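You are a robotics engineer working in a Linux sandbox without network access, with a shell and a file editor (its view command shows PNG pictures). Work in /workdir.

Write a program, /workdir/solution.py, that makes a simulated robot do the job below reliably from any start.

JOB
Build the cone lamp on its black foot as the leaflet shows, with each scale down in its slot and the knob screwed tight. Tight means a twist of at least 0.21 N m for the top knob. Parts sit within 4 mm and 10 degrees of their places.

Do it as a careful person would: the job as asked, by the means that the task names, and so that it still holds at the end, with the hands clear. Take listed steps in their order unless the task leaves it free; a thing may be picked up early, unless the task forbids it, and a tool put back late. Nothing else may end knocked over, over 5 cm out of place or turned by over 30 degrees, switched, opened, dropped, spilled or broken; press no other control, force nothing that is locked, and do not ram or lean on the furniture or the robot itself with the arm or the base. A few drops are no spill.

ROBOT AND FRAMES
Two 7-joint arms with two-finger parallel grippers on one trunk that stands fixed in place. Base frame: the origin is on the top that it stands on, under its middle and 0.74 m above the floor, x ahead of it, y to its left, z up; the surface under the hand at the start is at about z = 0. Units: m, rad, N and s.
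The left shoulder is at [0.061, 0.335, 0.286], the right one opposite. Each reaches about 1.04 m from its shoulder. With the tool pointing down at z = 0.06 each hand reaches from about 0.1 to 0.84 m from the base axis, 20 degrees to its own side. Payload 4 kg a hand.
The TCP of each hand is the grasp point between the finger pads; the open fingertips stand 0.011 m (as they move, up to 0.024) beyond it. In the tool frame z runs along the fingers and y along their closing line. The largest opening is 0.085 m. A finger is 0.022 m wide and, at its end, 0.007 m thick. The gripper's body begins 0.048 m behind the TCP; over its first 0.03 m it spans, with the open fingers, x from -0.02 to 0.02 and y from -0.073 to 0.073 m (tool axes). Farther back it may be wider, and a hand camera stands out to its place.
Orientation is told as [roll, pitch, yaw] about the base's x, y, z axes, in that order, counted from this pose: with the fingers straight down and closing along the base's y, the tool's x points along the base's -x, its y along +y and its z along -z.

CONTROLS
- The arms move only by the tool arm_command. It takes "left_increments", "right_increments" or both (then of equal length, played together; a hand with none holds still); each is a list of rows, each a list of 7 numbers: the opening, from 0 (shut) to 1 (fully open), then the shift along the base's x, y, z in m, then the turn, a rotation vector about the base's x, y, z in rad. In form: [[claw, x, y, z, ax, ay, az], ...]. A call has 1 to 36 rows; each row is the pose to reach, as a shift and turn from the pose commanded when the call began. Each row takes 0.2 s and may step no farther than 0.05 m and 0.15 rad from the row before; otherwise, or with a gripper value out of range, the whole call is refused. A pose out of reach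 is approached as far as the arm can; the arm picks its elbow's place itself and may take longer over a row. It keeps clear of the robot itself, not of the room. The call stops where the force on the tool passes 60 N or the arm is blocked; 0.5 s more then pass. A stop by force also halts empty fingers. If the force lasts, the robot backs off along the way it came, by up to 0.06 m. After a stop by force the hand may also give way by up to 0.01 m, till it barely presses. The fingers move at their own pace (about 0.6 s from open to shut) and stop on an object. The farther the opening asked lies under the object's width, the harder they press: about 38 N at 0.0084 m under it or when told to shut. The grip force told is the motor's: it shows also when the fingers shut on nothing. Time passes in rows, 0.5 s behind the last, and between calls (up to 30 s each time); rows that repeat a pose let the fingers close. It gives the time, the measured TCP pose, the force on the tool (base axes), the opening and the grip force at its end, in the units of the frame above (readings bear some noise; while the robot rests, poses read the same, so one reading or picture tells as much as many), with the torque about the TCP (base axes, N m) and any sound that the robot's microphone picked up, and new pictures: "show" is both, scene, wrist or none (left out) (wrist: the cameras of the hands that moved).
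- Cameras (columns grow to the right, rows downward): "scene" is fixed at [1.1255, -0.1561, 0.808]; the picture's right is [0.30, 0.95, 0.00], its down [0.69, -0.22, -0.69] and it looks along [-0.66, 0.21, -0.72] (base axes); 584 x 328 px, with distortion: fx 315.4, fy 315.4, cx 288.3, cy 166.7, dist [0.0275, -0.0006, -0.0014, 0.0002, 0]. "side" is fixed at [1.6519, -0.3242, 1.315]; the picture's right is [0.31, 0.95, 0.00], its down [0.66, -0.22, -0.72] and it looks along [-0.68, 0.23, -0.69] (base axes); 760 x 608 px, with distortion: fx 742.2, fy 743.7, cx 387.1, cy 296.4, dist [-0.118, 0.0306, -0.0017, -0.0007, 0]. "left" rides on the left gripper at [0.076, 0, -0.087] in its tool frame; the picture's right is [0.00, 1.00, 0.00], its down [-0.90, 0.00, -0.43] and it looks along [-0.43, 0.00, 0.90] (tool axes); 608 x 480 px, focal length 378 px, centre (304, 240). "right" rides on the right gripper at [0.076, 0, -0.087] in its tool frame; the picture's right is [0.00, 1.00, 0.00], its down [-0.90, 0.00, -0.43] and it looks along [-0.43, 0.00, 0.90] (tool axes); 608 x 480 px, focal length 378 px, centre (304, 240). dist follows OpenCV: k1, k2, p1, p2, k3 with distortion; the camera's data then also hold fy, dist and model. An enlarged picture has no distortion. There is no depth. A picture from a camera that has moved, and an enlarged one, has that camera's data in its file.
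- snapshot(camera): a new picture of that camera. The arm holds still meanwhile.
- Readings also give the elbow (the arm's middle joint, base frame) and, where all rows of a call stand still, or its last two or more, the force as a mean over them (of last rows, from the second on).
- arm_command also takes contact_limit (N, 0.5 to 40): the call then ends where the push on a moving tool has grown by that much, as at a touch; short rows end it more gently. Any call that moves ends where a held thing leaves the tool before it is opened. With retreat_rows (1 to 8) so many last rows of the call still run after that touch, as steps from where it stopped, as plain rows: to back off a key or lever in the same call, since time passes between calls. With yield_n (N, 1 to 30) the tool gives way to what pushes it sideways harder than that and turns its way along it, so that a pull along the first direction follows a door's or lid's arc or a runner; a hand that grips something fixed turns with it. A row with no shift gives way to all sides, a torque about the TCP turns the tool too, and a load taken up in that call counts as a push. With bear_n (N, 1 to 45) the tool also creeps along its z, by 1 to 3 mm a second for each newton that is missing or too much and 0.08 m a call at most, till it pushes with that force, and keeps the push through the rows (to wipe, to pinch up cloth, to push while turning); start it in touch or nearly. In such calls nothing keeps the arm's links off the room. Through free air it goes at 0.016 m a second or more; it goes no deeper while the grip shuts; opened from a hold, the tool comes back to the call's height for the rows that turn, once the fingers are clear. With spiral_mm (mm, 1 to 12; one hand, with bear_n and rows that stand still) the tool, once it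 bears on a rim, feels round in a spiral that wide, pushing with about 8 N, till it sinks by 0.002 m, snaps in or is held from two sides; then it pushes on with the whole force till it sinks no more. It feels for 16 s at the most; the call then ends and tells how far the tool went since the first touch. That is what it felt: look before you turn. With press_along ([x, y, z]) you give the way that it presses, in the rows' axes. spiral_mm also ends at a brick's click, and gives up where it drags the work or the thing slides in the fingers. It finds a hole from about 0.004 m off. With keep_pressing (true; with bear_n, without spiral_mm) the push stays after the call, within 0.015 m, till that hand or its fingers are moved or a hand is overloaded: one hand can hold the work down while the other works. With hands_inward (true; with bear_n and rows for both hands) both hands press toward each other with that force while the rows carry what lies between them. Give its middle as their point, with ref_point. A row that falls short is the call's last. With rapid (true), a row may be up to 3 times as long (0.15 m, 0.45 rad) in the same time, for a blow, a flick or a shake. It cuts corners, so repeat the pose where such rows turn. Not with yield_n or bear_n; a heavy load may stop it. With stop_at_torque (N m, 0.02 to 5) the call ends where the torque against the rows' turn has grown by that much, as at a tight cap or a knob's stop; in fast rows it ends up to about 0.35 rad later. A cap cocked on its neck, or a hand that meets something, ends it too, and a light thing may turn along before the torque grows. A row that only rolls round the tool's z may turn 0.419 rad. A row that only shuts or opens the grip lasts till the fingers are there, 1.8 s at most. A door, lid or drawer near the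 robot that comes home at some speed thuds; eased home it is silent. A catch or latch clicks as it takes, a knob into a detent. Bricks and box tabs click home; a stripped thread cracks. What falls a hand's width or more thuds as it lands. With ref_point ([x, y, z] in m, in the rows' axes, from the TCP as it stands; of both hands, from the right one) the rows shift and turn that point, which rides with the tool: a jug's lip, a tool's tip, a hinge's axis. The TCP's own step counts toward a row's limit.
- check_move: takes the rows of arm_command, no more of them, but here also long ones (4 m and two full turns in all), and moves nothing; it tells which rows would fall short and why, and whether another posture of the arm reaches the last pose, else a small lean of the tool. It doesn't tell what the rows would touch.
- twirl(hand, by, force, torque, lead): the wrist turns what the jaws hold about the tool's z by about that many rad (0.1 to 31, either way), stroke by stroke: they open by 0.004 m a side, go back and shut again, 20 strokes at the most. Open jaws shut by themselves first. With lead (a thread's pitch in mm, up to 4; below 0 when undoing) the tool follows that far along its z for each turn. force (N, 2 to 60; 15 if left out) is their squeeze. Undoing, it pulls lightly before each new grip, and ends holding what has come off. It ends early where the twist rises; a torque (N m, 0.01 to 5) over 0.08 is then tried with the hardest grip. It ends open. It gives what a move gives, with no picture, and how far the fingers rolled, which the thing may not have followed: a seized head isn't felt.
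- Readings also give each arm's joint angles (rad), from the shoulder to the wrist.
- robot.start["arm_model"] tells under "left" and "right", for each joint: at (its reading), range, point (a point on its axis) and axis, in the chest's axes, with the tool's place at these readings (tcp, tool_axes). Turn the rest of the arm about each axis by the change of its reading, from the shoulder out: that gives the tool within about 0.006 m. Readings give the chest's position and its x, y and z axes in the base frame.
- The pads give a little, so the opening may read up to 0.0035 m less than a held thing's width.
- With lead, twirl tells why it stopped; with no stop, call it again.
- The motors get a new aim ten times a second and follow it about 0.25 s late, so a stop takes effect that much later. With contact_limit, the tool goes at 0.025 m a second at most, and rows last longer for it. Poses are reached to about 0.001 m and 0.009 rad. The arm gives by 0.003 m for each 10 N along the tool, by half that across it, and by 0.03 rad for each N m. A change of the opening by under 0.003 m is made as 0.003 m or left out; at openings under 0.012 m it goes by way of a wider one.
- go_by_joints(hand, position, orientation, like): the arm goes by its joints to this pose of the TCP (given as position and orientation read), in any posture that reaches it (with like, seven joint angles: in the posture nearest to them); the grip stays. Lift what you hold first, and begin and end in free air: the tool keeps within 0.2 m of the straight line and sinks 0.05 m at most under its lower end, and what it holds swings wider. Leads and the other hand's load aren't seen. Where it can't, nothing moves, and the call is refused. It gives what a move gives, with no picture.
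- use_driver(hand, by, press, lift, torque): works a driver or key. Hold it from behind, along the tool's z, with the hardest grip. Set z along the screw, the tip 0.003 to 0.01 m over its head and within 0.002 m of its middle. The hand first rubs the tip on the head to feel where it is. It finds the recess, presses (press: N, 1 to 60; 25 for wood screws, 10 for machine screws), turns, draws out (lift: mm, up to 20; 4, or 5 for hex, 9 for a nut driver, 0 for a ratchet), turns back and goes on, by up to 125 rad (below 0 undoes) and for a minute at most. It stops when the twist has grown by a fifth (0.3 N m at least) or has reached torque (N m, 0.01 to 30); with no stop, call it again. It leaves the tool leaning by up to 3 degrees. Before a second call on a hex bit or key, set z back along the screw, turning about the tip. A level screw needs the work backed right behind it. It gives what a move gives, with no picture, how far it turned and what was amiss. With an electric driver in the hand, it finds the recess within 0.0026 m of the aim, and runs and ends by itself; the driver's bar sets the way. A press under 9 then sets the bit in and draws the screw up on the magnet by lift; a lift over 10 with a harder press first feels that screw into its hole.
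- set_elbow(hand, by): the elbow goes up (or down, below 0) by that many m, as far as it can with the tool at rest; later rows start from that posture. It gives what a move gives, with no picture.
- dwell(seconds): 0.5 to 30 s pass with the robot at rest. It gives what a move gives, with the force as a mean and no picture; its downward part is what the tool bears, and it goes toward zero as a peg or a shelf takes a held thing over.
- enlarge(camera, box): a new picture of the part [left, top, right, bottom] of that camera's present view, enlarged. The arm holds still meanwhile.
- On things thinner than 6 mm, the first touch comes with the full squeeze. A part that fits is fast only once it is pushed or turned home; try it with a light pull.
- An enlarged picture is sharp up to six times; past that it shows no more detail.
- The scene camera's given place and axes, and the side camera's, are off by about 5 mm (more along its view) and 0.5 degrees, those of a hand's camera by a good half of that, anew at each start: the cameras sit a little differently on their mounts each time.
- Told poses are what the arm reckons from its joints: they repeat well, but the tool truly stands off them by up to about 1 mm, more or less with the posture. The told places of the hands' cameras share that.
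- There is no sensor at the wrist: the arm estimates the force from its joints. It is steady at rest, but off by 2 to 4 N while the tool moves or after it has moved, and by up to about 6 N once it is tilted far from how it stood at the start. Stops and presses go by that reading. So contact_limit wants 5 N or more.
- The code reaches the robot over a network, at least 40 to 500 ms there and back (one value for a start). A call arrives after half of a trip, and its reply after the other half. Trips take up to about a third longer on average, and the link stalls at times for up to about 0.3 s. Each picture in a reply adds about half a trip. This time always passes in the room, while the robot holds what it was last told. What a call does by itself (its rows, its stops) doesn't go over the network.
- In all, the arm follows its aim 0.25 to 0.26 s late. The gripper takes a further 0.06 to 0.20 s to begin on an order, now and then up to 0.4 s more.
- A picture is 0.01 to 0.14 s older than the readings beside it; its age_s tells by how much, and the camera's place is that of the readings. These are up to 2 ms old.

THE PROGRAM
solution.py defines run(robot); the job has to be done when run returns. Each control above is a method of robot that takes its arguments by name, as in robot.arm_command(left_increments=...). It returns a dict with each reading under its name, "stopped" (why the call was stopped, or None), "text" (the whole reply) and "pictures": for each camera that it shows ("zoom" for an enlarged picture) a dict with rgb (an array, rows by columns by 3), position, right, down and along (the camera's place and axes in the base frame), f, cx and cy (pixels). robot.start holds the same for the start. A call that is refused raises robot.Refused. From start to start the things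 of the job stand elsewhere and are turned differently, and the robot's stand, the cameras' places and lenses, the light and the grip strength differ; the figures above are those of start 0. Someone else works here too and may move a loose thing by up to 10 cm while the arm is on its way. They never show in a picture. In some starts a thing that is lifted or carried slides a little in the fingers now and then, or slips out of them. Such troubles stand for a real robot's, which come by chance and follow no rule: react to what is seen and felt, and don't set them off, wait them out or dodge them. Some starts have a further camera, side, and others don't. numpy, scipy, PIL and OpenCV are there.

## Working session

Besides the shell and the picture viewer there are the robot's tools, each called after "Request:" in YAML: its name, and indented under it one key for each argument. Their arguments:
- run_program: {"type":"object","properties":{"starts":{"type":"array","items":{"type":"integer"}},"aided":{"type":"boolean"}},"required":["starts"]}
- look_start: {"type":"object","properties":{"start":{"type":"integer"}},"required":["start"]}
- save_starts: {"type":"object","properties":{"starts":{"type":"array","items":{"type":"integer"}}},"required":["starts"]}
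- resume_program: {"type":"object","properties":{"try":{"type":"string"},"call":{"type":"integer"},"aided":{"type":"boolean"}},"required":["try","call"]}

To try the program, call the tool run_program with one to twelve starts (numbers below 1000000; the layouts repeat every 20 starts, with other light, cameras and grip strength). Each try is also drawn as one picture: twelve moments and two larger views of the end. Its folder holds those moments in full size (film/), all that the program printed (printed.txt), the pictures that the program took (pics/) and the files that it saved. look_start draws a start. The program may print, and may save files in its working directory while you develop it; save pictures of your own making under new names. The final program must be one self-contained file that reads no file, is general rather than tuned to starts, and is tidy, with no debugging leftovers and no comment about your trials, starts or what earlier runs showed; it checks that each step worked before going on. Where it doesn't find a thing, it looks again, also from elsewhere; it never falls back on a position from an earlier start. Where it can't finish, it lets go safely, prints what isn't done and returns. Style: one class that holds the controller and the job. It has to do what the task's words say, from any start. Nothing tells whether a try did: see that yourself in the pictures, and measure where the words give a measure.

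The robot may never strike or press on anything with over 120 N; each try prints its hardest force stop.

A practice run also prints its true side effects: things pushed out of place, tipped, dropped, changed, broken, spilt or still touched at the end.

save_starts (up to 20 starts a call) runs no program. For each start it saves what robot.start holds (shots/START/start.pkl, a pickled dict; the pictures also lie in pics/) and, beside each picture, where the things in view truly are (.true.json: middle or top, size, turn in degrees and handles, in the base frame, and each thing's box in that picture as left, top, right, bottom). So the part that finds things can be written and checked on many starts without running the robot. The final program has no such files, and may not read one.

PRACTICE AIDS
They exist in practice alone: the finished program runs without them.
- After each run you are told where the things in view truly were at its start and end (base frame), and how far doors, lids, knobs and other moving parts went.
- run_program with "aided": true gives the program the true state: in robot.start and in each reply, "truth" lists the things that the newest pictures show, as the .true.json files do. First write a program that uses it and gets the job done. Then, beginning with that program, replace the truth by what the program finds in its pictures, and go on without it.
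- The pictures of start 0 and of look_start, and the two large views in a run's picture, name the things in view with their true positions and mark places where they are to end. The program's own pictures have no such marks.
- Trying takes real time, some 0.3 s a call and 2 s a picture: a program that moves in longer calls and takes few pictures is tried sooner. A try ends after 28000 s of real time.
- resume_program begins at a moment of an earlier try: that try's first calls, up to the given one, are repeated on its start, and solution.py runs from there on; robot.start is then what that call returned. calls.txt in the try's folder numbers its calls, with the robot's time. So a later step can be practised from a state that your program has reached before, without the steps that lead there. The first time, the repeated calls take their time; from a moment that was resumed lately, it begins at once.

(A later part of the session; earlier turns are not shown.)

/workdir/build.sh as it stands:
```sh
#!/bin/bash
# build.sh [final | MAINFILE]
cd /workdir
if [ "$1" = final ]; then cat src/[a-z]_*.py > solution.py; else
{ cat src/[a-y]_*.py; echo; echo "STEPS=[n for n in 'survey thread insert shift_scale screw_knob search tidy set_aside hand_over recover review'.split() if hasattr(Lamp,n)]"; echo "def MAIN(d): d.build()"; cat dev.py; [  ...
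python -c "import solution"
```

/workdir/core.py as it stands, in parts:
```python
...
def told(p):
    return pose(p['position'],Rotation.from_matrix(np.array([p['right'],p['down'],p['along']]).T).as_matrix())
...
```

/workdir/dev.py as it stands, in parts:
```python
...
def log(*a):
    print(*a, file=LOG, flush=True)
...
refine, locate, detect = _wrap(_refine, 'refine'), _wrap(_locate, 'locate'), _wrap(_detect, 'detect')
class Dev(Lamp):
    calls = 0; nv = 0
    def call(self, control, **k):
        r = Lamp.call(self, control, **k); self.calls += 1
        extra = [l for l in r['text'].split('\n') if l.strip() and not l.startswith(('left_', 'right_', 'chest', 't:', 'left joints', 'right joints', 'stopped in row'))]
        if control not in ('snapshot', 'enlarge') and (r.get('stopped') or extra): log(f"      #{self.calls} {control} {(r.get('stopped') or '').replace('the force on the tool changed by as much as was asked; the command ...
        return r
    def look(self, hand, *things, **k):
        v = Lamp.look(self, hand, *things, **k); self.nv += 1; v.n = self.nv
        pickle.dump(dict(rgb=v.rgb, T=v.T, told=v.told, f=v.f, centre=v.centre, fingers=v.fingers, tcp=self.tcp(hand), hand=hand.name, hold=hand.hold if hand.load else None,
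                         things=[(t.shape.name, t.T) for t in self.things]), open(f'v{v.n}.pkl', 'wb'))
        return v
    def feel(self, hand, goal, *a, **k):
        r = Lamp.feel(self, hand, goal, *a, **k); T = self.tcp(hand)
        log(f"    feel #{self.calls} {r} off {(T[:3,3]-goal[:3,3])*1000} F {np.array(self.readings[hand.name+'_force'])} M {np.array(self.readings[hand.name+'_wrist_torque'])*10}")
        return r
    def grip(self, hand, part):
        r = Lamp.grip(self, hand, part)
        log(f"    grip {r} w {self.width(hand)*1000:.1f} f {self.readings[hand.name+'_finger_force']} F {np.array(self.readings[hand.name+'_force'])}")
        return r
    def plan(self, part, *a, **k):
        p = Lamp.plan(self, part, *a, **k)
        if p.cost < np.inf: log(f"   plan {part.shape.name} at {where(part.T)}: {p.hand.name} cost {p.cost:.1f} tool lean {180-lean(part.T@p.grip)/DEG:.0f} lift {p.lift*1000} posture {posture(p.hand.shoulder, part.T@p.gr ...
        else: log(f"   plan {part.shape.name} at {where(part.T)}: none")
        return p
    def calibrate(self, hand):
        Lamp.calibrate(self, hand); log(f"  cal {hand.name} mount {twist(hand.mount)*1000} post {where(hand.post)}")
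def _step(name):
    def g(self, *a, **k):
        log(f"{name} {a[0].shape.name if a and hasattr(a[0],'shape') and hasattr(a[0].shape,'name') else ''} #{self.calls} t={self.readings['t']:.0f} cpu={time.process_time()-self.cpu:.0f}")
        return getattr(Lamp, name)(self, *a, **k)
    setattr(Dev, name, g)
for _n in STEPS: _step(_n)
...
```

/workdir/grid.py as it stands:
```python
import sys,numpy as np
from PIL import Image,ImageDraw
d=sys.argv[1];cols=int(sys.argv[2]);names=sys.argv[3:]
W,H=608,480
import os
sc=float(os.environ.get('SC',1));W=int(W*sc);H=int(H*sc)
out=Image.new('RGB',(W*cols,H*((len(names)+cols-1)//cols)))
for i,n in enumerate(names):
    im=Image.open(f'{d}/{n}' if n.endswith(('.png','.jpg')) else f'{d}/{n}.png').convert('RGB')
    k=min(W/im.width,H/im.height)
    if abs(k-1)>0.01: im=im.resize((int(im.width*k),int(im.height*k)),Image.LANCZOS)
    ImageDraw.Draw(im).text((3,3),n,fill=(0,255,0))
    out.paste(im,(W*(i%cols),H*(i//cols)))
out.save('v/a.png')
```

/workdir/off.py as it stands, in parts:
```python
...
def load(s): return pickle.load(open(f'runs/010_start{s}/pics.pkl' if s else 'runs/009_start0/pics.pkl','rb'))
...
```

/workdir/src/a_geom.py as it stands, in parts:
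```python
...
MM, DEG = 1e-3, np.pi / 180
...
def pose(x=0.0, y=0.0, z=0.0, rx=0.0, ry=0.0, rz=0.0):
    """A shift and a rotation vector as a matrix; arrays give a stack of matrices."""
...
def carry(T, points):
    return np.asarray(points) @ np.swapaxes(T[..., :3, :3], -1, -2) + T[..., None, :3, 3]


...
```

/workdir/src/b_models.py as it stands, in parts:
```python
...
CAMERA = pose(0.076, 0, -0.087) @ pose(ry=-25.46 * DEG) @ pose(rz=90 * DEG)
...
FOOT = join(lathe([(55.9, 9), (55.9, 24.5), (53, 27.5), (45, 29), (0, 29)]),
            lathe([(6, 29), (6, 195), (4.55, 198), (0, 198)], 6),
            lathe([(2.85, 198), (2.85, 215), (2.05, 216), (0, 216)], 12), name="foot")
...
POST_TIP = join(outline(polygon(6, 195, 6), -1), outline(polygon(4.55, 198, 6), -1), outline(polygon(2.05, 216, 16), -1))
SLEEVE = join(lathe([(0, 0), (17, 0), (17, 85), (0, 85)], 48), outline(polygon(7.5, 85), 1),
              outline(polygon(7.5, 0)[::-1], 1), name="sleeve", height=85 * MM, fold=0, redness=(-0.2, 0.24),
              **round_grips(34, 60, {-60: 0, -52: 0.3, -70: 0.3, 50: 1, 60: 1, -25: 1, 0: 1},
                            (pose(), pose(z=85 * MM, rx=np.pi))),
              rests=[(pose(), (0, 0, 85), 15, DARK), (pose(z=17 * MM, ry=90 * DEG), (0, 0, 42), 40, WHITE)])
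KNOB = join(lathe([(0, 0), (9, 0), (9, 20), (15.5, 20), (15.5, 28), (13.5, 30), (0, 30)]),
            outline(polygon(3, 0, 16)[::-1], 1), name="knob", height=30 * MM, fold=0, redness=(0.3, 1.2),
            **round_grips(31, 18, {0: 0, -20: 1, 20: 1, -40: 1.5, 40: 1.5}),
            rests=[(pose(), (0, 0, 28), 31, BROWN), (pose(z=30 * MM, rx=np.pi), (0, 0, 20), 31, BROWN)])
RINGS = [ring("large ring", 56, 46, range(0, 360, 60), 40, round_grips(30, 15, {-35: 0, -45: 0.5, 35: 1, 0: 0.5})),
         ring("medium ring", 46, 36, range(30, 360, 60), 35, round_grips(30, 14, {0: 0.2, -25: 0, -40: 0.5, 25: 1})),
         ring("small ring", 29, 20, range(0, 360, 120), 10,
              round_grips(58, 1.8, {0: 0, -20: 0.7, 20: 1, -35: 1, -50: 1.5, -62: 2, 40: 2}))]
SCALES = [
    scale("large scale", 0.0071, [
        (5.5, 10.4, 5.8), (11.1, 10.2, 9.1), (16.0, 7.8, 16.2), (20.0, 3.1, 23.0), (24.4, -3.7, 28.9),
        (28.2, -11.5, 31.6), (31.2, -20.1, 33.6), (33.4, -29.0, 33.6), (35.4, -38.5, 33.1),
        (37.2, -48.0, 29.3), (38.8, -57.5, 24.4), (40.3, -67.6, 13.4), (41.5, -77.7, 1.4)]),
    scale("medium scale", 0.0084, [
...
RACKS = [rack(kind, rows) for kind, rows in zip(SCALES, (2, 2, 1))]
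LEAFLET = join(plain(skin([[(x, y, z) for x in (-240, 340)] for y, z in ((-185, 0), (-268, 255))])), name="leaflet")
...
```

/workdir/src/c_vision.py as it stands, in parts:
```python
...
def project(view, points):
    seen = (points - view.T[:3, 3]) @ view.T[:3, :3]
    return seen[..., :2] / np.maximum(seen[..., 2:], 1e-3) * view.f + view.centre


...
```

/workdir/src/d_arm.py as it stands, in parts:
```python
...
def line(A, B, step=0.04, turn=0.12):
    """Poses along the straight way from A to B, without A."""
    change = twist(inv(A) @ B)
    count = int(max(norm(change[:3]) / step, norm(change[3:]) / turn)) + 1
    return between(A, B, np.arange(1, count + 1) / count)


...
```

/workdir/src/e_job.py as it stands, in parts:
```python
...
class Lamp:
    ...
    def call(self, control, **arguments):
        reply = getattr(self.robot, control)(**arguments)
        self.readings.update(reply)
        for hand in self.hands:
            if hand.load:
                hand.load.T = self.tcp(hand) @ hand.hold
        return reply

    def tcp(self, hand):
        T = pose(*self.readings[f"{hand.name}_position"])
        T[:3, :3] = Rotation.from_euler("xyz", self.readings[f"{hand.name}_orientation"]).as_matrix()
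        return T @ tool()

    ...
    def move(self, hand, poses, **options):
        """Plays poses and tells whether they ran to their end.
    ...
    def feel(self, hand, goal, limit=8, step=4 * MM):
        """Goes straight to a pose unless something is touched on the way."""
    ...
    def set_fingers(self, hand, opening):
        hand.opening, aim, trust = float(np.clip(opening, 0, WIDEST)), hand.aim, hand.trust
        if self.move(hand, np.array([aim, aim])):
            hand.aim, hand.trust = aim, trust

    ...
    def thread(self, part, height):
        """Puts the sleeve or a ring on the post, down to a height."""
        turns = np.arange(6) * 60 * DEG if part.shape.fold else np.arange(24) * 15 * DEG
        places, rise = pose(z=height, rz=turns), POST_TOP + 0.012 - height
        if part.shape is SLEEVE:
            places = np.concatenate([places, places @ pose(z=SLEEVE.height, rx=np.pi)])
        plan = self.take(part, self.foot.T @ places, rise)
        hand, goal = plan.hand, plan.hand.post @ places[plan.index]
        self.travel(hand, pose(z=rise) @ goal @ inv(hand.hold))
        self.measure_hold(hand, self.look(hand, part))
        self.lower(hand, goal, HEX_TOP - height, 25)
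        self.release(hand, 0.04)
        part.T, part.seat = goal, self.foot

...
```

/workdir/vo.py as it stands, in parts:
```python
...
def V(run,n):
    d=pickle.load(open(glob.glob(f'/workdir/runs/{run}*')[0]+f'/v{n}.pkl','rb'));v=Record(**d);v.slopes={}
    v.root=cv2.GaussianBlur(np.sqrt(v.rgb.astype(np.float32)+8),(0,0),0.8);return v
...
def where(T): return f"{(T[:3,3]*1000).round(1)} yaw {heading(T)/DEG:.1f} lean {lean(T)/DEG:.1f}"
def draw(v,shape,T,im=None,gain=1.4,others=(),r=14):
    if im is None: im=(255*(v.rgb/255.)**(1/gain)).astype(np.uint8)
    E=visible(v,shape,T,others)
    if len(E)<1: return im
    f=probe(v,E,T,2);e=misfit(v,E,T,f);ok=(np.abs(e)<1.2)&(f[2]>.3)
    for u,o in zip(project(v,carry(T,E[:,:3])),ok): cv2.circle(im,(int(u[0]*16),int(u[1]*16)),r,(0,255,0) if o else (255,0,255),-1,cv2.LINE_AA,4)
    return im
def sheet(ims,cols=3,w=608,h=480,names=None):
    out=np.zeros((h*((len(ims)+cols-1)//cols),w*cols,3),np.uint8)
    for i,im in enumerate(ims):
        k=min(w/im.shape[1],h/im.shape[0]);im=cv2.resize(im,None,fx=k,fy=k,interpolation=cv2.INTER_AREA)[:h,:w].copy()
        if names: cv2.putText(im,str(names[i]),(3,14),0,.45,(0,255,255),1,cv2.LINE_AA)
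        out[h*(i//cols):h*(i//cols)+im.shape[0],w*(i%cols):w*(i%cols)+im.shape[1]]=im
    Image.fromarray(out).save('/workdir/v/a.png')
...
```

```bash
cd /workdir && grep -v "rack of" runs/012_start0/log.txt | cut -c1-200 | grep -v '^  File\|^    [a-z ]*[.(]\|~~' | head -75
```

```text
survey  #0 t=0 cpu=0
    detect foot v3 [438.5 -28.1  -3.9] yaw -0.0 lean 0.0 share 0.61 n 503
  cal right mount [ 2.7  1.7  3.7  6.4  3.7 -4.7] post [437.3 -27.9   0. ] yaw -14.9 lean 0.0
  cal left mount [ 0.2 -0.  -4.4 -1.8 -1.8  1.8] post [438.1 -27.7   0. ] yaw -15.1 lean 0.0
    detect large ring v15 [620.4 -76.4  10.5] yaw 21.1 lean 0.2 share 0.93 n 1714
    detect medium ring v15 [ 480.4 -193.8   10.2] yaw 54.9 lean 0.5 share 0.87 n 1736
    detect small ring v15 [544.  146.9  10.8] yaw 101.7 lean 0.2 share 0.87 n 1007
    detect sleeve v15 [452.1  88.6   9.7] yaw -5.5 lean 0.3 share 0.79 n 640
    detect knob v15 [ 390.5 -110.8   11.5] yaw 16.4 lean 5.1 share 0.71 n 213
thread sleeve #55 t=100 cpu=13
   plan sleeve at [452.1  88.6   9.7] yaw -5.5 lean 0.3: right cost 1.1 tool lean 60 lift [ 0.  0. 45.] posture [ 0.8  1.7 -2.3] -> [ 0.8  1.5 -2.5]
    locate sleeve v16 [ 0.6 -0.7  0.6  0.1  0.5  0.1] share 0.92 n 156
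    feel #63 True off [ 0.2  0.3 -0.2] F [-1.2 -0.2  2.4] M [-4.8 -5.6 -0.4]
    grip True w 32.8 f 36.9 F [-0.6 -0.5  2.5]
    feel #65 True off [ 0.3 -0.   0.2] F [-0.6 -1.5  1.7] M [-4.  -3.8 -2. ]
    refine held v17 [ 0.1  0.5 -0.9 -0.1 -0.1 -0.1] share 0.86 n 156
    locate held v17 [-0.7  0.7  7.5 -1.6 17.7  0.2] share 0.62 n 137
    feel #71 True off [0.4 0.1 0. ] F [-0.4 -0.3  2.6] M [-7.7 -4.3 -0.5]
    feel #73 True off [ 0.6 -0.6  0.3] F [ 3.7 -1.5  1.5] M [-2.5 -2.6  0.8]
      #74 arm_command stopped in row 4 (right hand): touch []
    feel #74 False off [ 0.6 -0.5  4.1] F [ 1.2 -1.3  1.3] M [-2.6 -3.2  0.3]
    feel #75 True off [ 0.6 -0.5  0. ] F [ 2.6 -1.5  0.9] M [-2.5 -2.8  0.3]
    feel #77 True off [-0.1 -0.2  0. ] F [-1.1 -0.6 -0.2] M [-4.4 -2.7 -0.5]
thread large ring #78 t=158 cpu=14
   plan large ring at [620.4 -76.4  10.5] yaw 21.1 lean 0.2: right cost 0.3 tool lean 35 lift [ 0.  0. 45.] posture [ 0.8  1.  -2. ] -> [ 0.7  1.1 -2.2]
    locate large ring v18 [ 0.3 -0.7  0.2  0.5  0.1  0. ] share 0.97 n 275
    feel #83 True off [ 0.1  0.2 -0.3] F [-0.1 -0.6  2.3] M [-4.3  0.4  2.7]
    grip True w 28.8 f 30.3 F [-0.1 -0.5  2.3]
    feel #85 True off [ 0.6 -0.1 -0.2] F [-0.4 -1.8 -2.5] M [ 0.2 -0.8 -0.1]
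    refine held v19 [ 0.4 -0.5  0.3 -0.  -0.1 -0. ] share 0.84 n 276
    locate held v19 [ 0.4 -0.5  0.3 -0.1 -0.1 -0. ] share 0.84 n 276
    feel #91 True off [-0.3  0.2  3.7] F [-1.5 -2.   8.5] M [-2.5 -0.5  0. ]
      #92 arm_command stopped in row 6 (right hand): touch []
    feel #92 False off [-0.1  0.4 76.5] F [-1.8 -0.3  2.5] M [-3.7 -1.5  0.4]
      #93 arm_command stopped in row 4 (right hand): touch []
    feel #93 False off [-0.1  0.3 82. ] F [-1.6  0.2  2.5] M [-3.5 -2.  -0.1]
    feel #94 True off [0.1 0.  0.2] F [-1.4 -0.9 -1.9] M [ 0.4 -0.2 -0.7]
    feel #96 True off [0.  0.2 1.2] F [-1.  -2.3  3.5] M [-0.3  0.2 -0.1]
      #97 arm_command stopped in row 5 (right hand): touch []
    feel #97 False off [ 0.4  0.6 77.5] F [-2.  -2.6  0.6] M [-2.   0.2  0.8]
      #98 arm_command stopped in row 5 (right hand): touch []
    feel #98 False off [ 0.3  0.6 81.8] F [-1.  -1.2  1.5] M [-1.7 -0.4  1.5]
    feel #99 True off [-0.  -0.6  0.2] F [-0.5 -0.7 -1. ] M [-0.9  0.   1.2]
    feel #101 True off [-0.  -0.3  1.5] F [-0.7 -0.7  4.2] M [-2.9 -1.6  1.1]
      #102 arm_command stopped in row 5 (right hand): touch []
    feel #102 False off [-0.5 -1.5 78.3] F [ 0.1 -0.6  2.2] M [-3.3 -1.3  0.6]
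      #103 arm_command stopped in row 4 (right hand): touch []
    feel #103 False off [-0.9 -1.4 83.9] F [-0.7 -1.1  1.7] M [-3.3 -1.4  0. ]
    feel #104 True off [-0.2 -0.3  1.6] F [-0.1  0.3 -0.8] M [-2.9  0.   0.2]
    feel #106 True off [-0.3 -0.1  1.1] F [-0.4 -1.4 -0.3] M [-1.3 -0.7  0.5]
      #107 arm_command stopped in row 5 (right hand): touch []
    feel #107 False off [-0.3  0.3 76.6] F [-0.2 -1.6  0.1] M [-1.1 -1.2  0.2]
      #108 arm_command stopped in row 4 (right hand): touch []
    feel #108 False off [-0.5  0.3 82.1] F [-0.1 -1.5  0.2] M [-1.4 -1.1  0.4]
    feel #109 True off [-0.1 -0.5 -0. ] F [-1.1 -0.8 -1.6] M [-2.8 -1.1  0.1]
    feel #111 True off [-0.2 -0.1  1. ] F [-1.  -1.5  4.4] M [-3.  -0.2  0.7]
      #112 arm_command stopped in row 5 (right hand): touch []
    feel #112 False off [ 1.2 -1.1 78. ] F [-1.3 -1.9  1.4] M [-2.3  0.2  0.2]
      #113 arm_command stopped in row 5 (right hand): touch []
    feel #113 False off [ 0.1  0.5 82. ] F [ 0.1 -0.2  1.9] M [-2.4  0.2  0.9]
    feel #114 True off [-0.6 -0.4 -0.1] F [ 0.6 -0.9 -2. ] M [-1.6  3.2  1.2]
    feel #116 True off [-0.9  0.5  1.1] F [-0.7 -1.5  4.3] M [-2.5 -1.   1.2]
      #117 arm_command stopped in row 5 (right hand): touch []
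    feel #117 False off [-0.5  1.  77.4] F [-0.5 -2.9  1.7] M [-4.1 -1.   1.2]
      #118 arm_command stopped in row 5 (right hand): touch []
    feel #118 False off [ 0.2  0.5 82.1] F [-1.7 -3.4  3.1] M [-3.3 -1.8  0.9]
    feel #119 True off [-0.8  0.8 -0.4] F [-0.6 -1.  -0.1] M [-1.5 -1.1  0.2]
    feel #121 True off [-0.6  0.3  1.1] F [-0.7 -1.5  5. ] M [-3.5 -1.8  0.9]
      #122 arm_command stopped in row 5 (right hand): touch []
    feel #122 False off [-0.3 -2.1 78.1] F [-0.6 -2.1  3.3] M [-4.4 -1.   0.2]
      #123 arm_command stopped in row 4 (right hand): touch []
    feel #123 False off [-0.5 -2.2 83.8] F [-0.3 -1.7  2.6] M [-3.5 -0.8  0.6]
    feel #124 True off [-0.6 -0.   1.2] F [-0.3 -0.6 -0.7] M [-1.6 -0.6  0. ]
    feel #126 True off [-0.6  0.4  1.4] F [-0.8 -0.8  2.3] M [-2.5 -1.4 -0.1]
      #127 arm_command stopped in row 5 (right hand): touch []
```

```bash
cd /workdir && python - <<'EOF'
from vo import *
ims=[]
for n,c,r in((19,(300,255),60),(18,(310,240),60)):
    v=V('012',n);ims.append(cv2.resize(v.rgb[c[1]-r:c[1]+r,c[0]-r:c[0]+r],None,fx=4,fy=4,interpolation=cv2.INTER_CUBIC))
v=V('012',6);T=pose(.4373,-.0279,0,rz=45*DEG);v.T=v.told@pose(*np.array([2.7,1.7,3.7,6.4,3.7,-4.7])*1e-3)
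c=project(v,carry(T,[[0,0,.2]]))[0].astype(int);r=50
for im in (v.rgb,draw(v,POST_TIP,T,r=8)):
  ims.append(cv2.resize(im[c[1]-r:c[1]+r,c[0]-r:c[0]+r],None,fx=4.8,fy=4.8,interpolation=cv2.INTER_CUBIC))
sheet(ims,4,480,480)
EOF
ls runs/012_start0/film
```

```text
00_0s.png
01_22s.png
02_40s.png
03_56s.png
04_73s.png
05_88s.png
06_100s.png
07_127s.png
08_154s.png
09_184s.png
10_216s.png
11_248s.png
```

View /workdir/v/a.png

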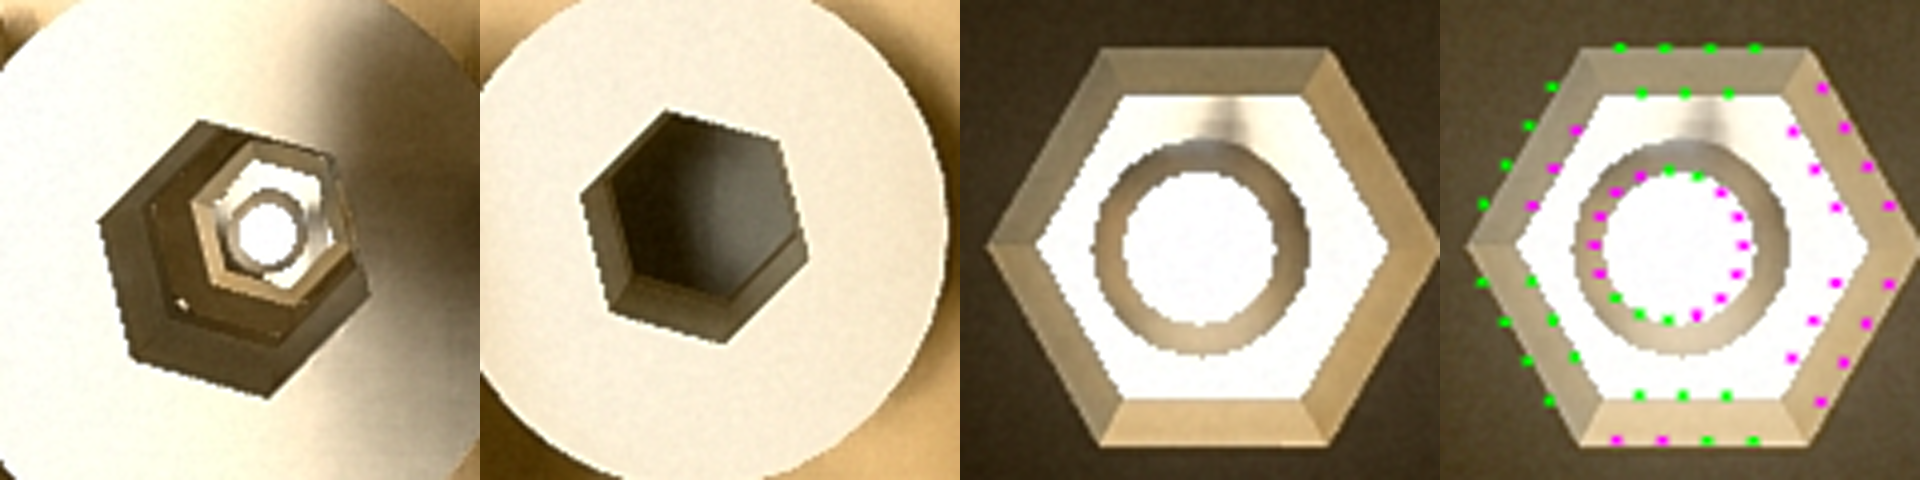

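```bash
cd /workdir && cat > x1.py <<'EOF'
def MAIN(d):
    h=d.hands[1];h.opening=.02
    def zoom(n):
        p=d.call('enlarge',camera='right',box=[254,130,354,210])['pictures']['zoom'];Image.fromarray(p['rgb']).save(f'z{n}.png')
    log(where(d.tcp(h)))
    d.feel(h,pose(z=-.010)@h.aim,6,MM);zoom(0);log(where(d.tcp(h)))
    d.move(h,np.array([h.aim]*3),bear_n=10,spiral_mm=3,press_along=[0,0,-1]);log(where(d.tcp(h)),d.readings['right_force']);zoom(1)
    d.feel(h,pose(z=-.03)@h.aim,15);log(where(d.tcp(h)));zoom(2)
    try: log(os.listdir('/workdir')[:3])
    except Exception as e: log(e)
EOF
./build.sh x1.py
```

```text
(no output)
```

Request:
resume_program:
  try: "012_start0"
  call: 90

```text
start 0: the program ran to its end; ended at 203 s after 6 calls; force stops 0; side effects: lamp large ring is still touched; picture: runs/013_start0/film.png
truly, at the start (base frame, m): light sleeve middle [0.453, 0.088, 0.052], turned -139.0 degrees; large lamp ring middle [0.622, -0.077, 0.029], turned 141.0 degrees; large veneer scale middle [0.743, -0.135, 0.069], turned 135.0 degrees; large veneer scale middle [0.673, -0.206, 0.069], turned 135.0 degrees; large veneer scale middle [0.602, -0.277, 0.069], turned 135.0 degrees; large veneer scale middle [0.791, -0.183, 0.069], turned -45.0 degrees; large veneer scale middle [0.72, -0.253, 0.069], turned -45.0 degrees; large veneer scale middle [0.65, -0.324, 0.069], turned -45.0 degrees; medium lamp ring middle [0.482, -0.194, 0.027], turned -125.0 degrees; medium veneer scale middle [0.28, 0.328, 0.078], turned 135.0 degrees; medium veneer scale middle [0.209, 0.258, 0.078], turned 135.0 degrees; medium veneer scale middle [0.138, 0.187, 0.078], turned 135.0 degrees; medium veneer scale middle [0.335,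 0.273, 0.078], turned -45.0 degrees; medium veneer scale middle [0.265, 0.202, 0.078], turned -45.0 degrees; medium veneer scale middle [0.194, 0.131, 0.078], turned -45.0 degrees; small lamp ring middle [0.545, 0.146, 0.014], turned -18.0 degrees
truly, at the end (base frame, m): light sleeve middle [0.438, -0.028, 0.072], turned -149.0 degrees; large lamp ring middle [0.438, -0.028, 0.217], turned 166.0 degrees; large veneer scale middle [0.743, -0.135, 0.069], turned 135.0 degrees; large veneer scale middle [0.673, -0.206, 0.069], turned 135.0 degrees; large veneer scale middle [0.602, -0.277, 0.069], turned 135.0 degrees; large veneer scale middle [0.791, -0.183, 0.069], turned -45.0 degrees; large veneer scale middle [0.72, -0.253, 0.069], turned -45.0 degrees; large veneer scale middle [0.65, -0.324, 0.069], turned -45.0 degrees; medium lamp ring middle [0.482, -0.194, 0.027], turned -125.0 degrees; medium veneer scale middle [0.28, 0.328, 0.078], turned 135.0 degrees; medium veneer scale middle [0.209, 0.258, 0.078], turned 135.0 degrees; medium veneer scale middle [0.138, 0.187, 0.078], turned 135.0 degrees; medium veneer scale middle [0.335, 0.273, 0.078], turned -45.0 degrees; medium veneer scale middle [0.265, 0.202, 0.078], turned -45.0 degrees; medium veneer scale middle [0.194, 0.131, 0.078], turned -45.0 degrees; small lamp ring middle [0.545, 0.146, 0.014], turned -18.0 degrees
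```

```bash
cd /workdir && cat runs/013_start0/log.txt | cut -c1-400; python grid.py runs/013_start0 3 z0 z1 z2
```

```text
[441.6 -34.1 239.2] yaw 119.8 lean 145.0
      #1 arm_command stopped in row 8 (right hand): touch []
    feel #1 False off [-0.2  0.4  7.1] F [-0.8 -0.8  2.9] M [-2.4 -1.   0.5]
[441.4 -33.7 236.3] yaw 119.8 lean 145.0
      #3 arm_command  ['the right tool went since the first touch: [0.0001, -0.0007, -0.0001]']
[441.4 -34.5 236.3] yaw 122.1 lean 144.0 [-0.4, 6.0, 7.7]
      #5 arm_command stopped in row 4 (right hand): touch []
    feel #5 False off [ 0.1  0.  29.3] F [-0.5  0.6 -0.4] M [-4.6 -0.1  0. ]
[441.5 -34.5 235.6] yaw 121.8 lean 144.0
['vo.py', 't1.py', 'src']
end #6 t=203 cpu=1
```

View /workdir/v/a.png

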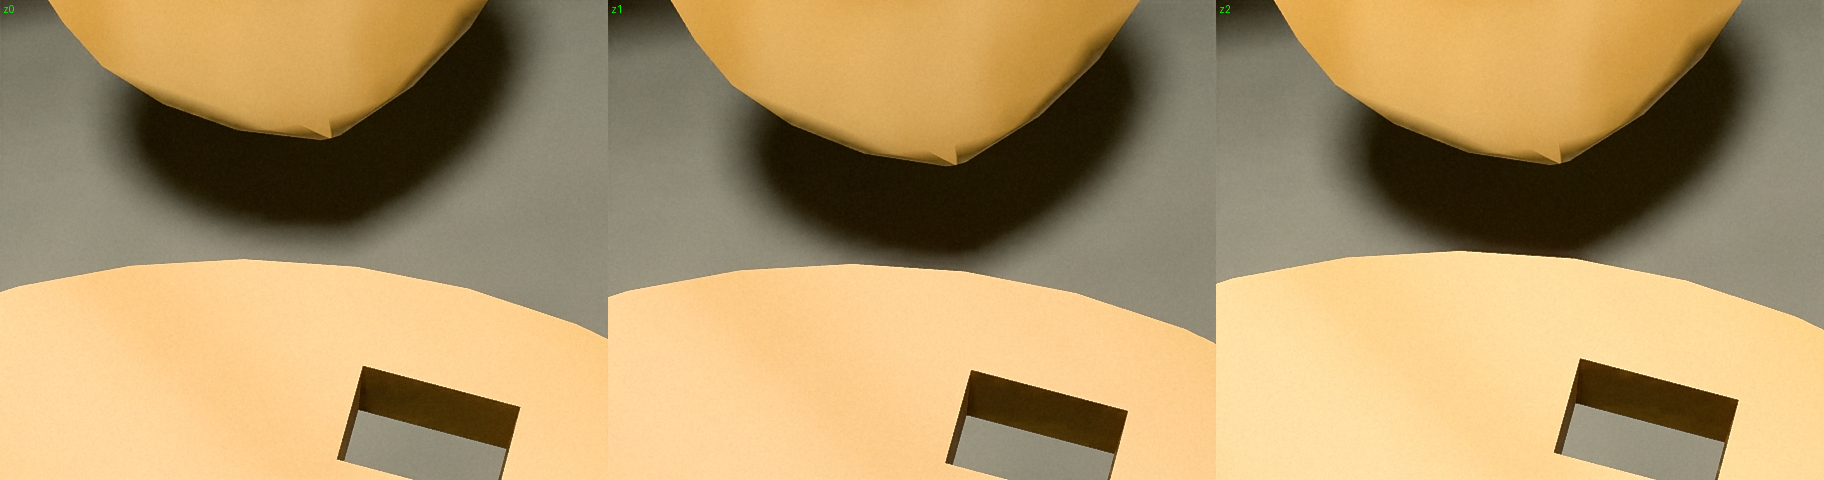

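```bash
cd /workdir && cat > x1.py <<'EOF'
def MAIN(d):
    h=d.hands[1];h.opening=.02
    P=pose(.4373,-.0279,.198)
    def zoom(n):
        eye = Record(T=d.tcp(h) @ CAMERA @ pose(.0027,.0017,.0037,.0064,.0037), f=378.0, centre=np.array([304, 240]))
        u,v=project(eye,np.array([[.4373,-.0279,.225]]))[0].astype(int).tolist()
        p=d.call('enlarge',camera='right',box=[u-50,v-40,u+50,v+40])['pictures']['zoom'];Image.fromarray(p['rgb']).save(f'z{n}.png')
    A=h.aim.copy()
    for i,a in enumerate((0,-4,4,-10,10,-20,-30)):
        B=P@pose(rz=a*DEG)@inv(P)@A
        d.move(h,line(h.aim,B,.01,.05))
        d.feel(h,pose(z=-.010)@B,7,MM);log(a,where(d.tcp(h)))
        if i in(0,3,6): zoom(i)
        d.feel(h,B,30)
    d.move(h,line(h.aim,A,.01,.05))
    for a in np.arange(6)*60*DEG:
        B=pose(.0028*np.cos(a),.0028*np.sin(a))@A
        d.move(h,line(h.aim,B,.01,.05))
        d.feel(h,pose(z=-.010)@B,7,MM);log(a,where(d.tcp(h)))
        d.feel(h,B,30)
    d.move(h,line(h.aim,A,.01,.05))
    d.feel(h,pose(z=-.010)@A,7,MM);d.set_fingers(h,.036);d.call('dwell',seconds=1);zoom(9)
EOF
./build.sh x1.py
```

```text
(no output)
```

Request:
resume_program:
  try: "012_start0"
  call: 90

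```text
start 0: the program ran to its end; ended at 254 s after 48 calls; force stops 0; side effects: none; picture: runs/014_start0/film.png
truly, at the start (base frame, m): light sleeve middle [0.453, 0.088, 0.052], turned -139.0 degrees; large lamp ring middle [0.622, -0.077, 0.029], turned 141.0 degrees; large veneer scale middle [0.743, -0.135, 0.069], turned 135.0 degrees; large veneer scale middle [0.673, -0.206, 0.069], turned 135.0 degrees; large veneer scale middle [0.602, -0.277, 0.069], turned 135.0 degrees; large veneer scale middle [0.791, -0.183, 0.069], turned -45.0 degrees; large veneer scale middle [0.72, -0.253, 0.069], turned -45.0 degrees; large veneer scale middle [0.65, -0.324, 0.069], turned -45.0 degrees; medium lamp ring middle [0.482, -0.194, 0.027], turned -125.0 degrees; medium veneer scale middle [0.28, 0.328, 0.078], turned 135.0 degrees; medium veneer scale middle [0.209, 0.258, 0.078], turned 135.0 degrees; medium veneer scale middle [0.138, 0.187, 0.078], turned 135.0 degrees; medium veneer scale middle [0.335, 0.273, 0.078], turned -45.0 degrees; medium veneer scale middle [0.265, 0.202, 0.078], turned -45.0 degrees; medium veneer scale middle [0.194, 0.131, 0.078], turned -45.0 degrees; small lamp ring middle [0.545, 0.146, 0.014], turned -18.0 degrees
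truly, at the end (base frame, m): light sleeve middle [0.438, -0.028, 0.072], turned -149.0 degrees; large lamp ring middle [0.438, -0.028, 0.216], turned 165.0 degrees; large veneer scale middle [0.743, -0.135, 0.069], turned 135.0 degrees; large veneer scale middle [0.673, -0.206, 0.069], turned 135.0 degrees; large veneer scale middle [0.602, -0.277, 0.069], turned 135.0 degrees; large veneer scale middle [0.791, -0.183, 0.069], turned -45.0 degrees; large veneer scale middle [0.72, -0.253, 0.069], turned -45.0 degrees; large veneer scale middle [0.65, -0.324, 0.069], turned -45.0 degrees; medium lamp ring middle [0.482, -0.194, 0.027], turned -125.0 degrees; medium veneer scale middle [0.28, 0.328, 0.078], turned 135.0 degrees; medium veneer scale middle [0.209, 0.258, 0.078], turned 135.0 degrees; medium veneer scale middle [0.138, 0.187, 0.078], turned 135.0 degrees; medium veneer scale middle [0.335, 0.273, 0.078], turned -45.0 degrees; medium veneer scale middle [0.265, 0.202, 0.078], turned -45.0 degrees; medium veneer scale middle [0.194, 0.131, 0.078], turned -45.0 degrees; small lamp ring middle [0.545, 0.146, 0.014], turned -18.0 degrees
```

```bash
cd /workdir && grep -v "True\|touch" runs/014_start0/log.txt | cut -c1-400; SC=0.75 python grid.py runs/014_start0 4 z0 z3 z6 z9
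```

```text
    feel #2 False off [-0.4  0.2  7.1] F [-0.3 -0.4  2.4] M [-2.3 -1.2 -0.6]
0 [441.2 -33.9 236.3] yaw 119.8 lean 145.0
    feel #6 False off [-0.1  0.1  7.4] F [ 0.1 -0.5  0.9] M [-0.8  0.1  0. ]
-4 [441.1 -34.3 236.6] yaw 116.0 lean 144.9
    feel #9 False off [-0.3 -0.   7.3] F [-0.3 -0.6  2.1] M [-3.5 -2.1  0.6]
4 [441.7 -33.8 236.5] yaw 124.0 lean 144.9
    feel #12 False off [-0.1  0.5  7.1] F [-1.2  0.   2.3] M [-4.2 -1.4  0. ]
-10 [440.4 -34.3 236.3] yaw 109.8 lean 145.1
    feel #16 False off [-0.4  0.4  7. ] F [ 0.1 -0.1  1.9] M [-2.6  0.4  1.2]
10 [442.2 -32.9 236.2] yaw 129.8 lean 145.0
    feel #19 False off [0.1 0.6 6.4] F [-0.5  1.1  1.8] M [-5.5  1.3  1.3]
-20 [439.3 -34.6 235.6] yaw 99.7 lean 144.8
-30 [437.9 -35.  229.4] yaw 89.6 lean 145.0
    feel #27 False off [-0.4  0.2  9. ] F [-1.9 -0.9  2.5] M [-3.3 -2.7 -0.9]
0.0 [444.  -33.9 238.2] yaw 119.8 lean 144.9
    feel #30 False off [0.3 0.2 9. ] F [-0.9 -1.5  2.5] M [-2.7 -1.5 -0.1]
1.0471975511965976 [443.3 -31.5 238.2] yaw 119.8 lean 144.9
    feel #33 False off [0.1 0.3 9. ] F [-0.9 -0.9  3.3] M [-3.3 -2.1 -0.6]
2.0943951023931953 [440.3 -31.4 238.2] yaw 119.8 lean 144.9
    feel #36 False off [-0.3  0.1  8.9] F [-0.5 -1.   3.7] M [-5.7 -1.3 -1.2]
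3.141592653589793 [438.5 -34.  238.1] yaw 119.8 lean 144.9
    feel #39 False off [-0.1  0.   9.2] F [-1.2 -0.5  2.7] M [-5.8 -2.2 -0.9]
4.1887902047863905 [440.1 -36.5 238.4] yaw 119.8 lean 144.9
    feel #42 False off [0.2 0.2 9.1] F [-1.3 -1.1  3.1] M [-5.3 -3.  -1.5]
5.235987755982989 [443.2 -36.3 238.3] yaw 119.8 lean 144.9
    feel #45 False off [-0.3  0.2  7.3] F [-0.5 -0.5  3. ] M [-5.2 -1.3 -0.7]
end #48 t=253 cpu=1
```

View /workdir/v/a.png

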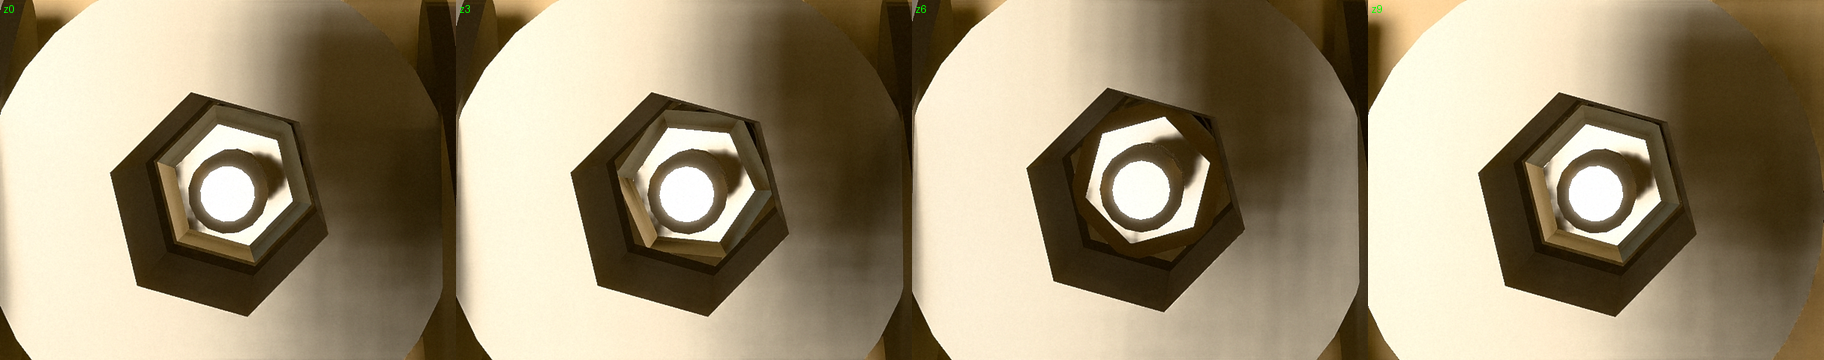

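```bash
cd /workdir && python - <<'EOF'
p='src/e_job.py';s=open(p).read()
s=s.replace("turns = np.arange(6) * 60 * DEG if part.shape.fold else np.arange(24) * 15 * DEG","turns = np.arange(30, 390, 60 if part.shape.fold else 15) * DEG")
open(p,'w').write(s)
s=open('dev.py').read()
s=s.replace('''        return getattr(Lamp, name)(self, *a, **k)
''','''        if name in ('thread', 'insert', 'screw_knob', 'review'): self.save()
        return getattr(Lamp, name)(self, *a, **k)
''')
s=s.replace('''    def look(self, hand, *things, **k):''','''    def save(self):
        class P(pickle.Pickler):
            def persistent_id(s, o): return next((i for i, x in enumerate(ALL) if o is x), None)
        with open(f'state{self.calls}.pkl', 'wb') as f: P(f).dump({k: v for k, v in self.__dict__.items() if k not in ('robot', 'readings', 'cpu')})
    def restore(self, path):
        class U(pickle.Unpickler):
            def persistent_load(s, i): return ALL[i]
        self.__dict__.update(U(open(path, 'rb')).load())
    def look(self, hand, *things, **k):''')
s=s.replace("class Dev(Lamp):","ALL = [FOOT, SLEEVE, KNOB, LEAFLET, *RINGS, *SCALES, *(r.board for r in RACKS)]\nclass Dev(Lamp):")
open('dev.py','w').write(s)
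EOF
./build.sh
```

```text
(no output)
```

Request:
run_program:
  starts: [0]

```text
start 0: the program ran to its end; ended at 808 s after 448 calls; force stops 0; side effects: lamp medium ring is still touched; lamp medium is still touched; picture: runs/015_start0/film.png
truly, at the start (base frame, m): light sleeve middle [0.453, 0.088, 0.052], turned -139.0 degrees; large lamp ring middle [0.622, -0.077, 0.029], turned 141.0 degrees; large veneer scale middle [0.743, -0.135, 0.069], turned 135.0 degrees; large veneer scale middle [0.673, -0.206, 0.069], turned 135.0 degrees; large veneer scale middle [0.602, -0.277, 0.069], turned 135.0 degrees; large veneer scale middle [0.791, -0.183, 0.069], turned -45.0 degrees; large veneer scale middle [0.72, -0.253, 0.069], turned -45.0 degrees; large veneer scale middle [0.65, -0.324, 0.069], turned -45.0 degrees; medium lamp ring middle [0.482, -0.194, 0.027], turned -125.0 degrees; medium veneer scale middle [0.28, 0.328, 0.078], turned 135.0 degrees; medium veneer scale middle [0.209, 0.258, 0.078], turned 135.0 degrees; medium veneer scale middle [0.138, 0.187, 0.078], turned 135.0 degrees; medium veneer scale middle [0.335, 0.273, 0.078], turned -45.0 degrees; medium veneer scale middle [0.265, 0.202, 0.078], turned -45.0 degrees; medium veneer scale middle [0.194, 0.131, 0.078], turned -45.0 degrees; small lamp ring middle [0.545, 0.146, 0.014], turned -18.0 degrees
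truly, at the end (base frame, m): light sleeve middle [0.439, -0.028, 0.072], turned -139.0 degrees; large lamp ring middle [0.44, -0.029, 0.134], turned 135.0 degrees; large veneer scale middle [0.379, -0.046, 0.092], turned -164.0 degrees; large veneer scale middle [0.423, -0.09, 0.092], turned -106.0 degrees; large veneer scale middle [0.485, -0.074, 0.092], turned -45.0 degrees; large veneer scale middle [0.395, 0.016, 0.092], turned 135.0 degrees; large veneer scale middle [0.502, -0.012, 0.092], turned 15.0 degrees; large veneer scale middle [0.457, 0.033, 0.092], turned 75.0 degrees; medium lamp ring middle [0.44, -0.029, 0.172], turned -165.0 degrees; medium veneer scale middle [0.399, -0.071, 0.141], turned -135.0 degrees; medium veneer scale middle [0.425, 0.028, 0.141], turned 105.0 degrees; medium veneer scale middle [0.391, -0.014, 0.159], turned 164.0 degrees; medium veneer scale middle [0.498, -0.044, 0.141], turned -14.0 degrees; medium veneer scale middle [0.482, 0.013, 0.141], turned 45.0 degrees; medium veneer scale middle [0.456, -0.086, 0.141], turned -75.0 degrees; small lamp ring middle [0.545, 0.146, 0.014], turned -18.0 degrees
EXC RuntimeError: the medium scale doesn't go in
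```

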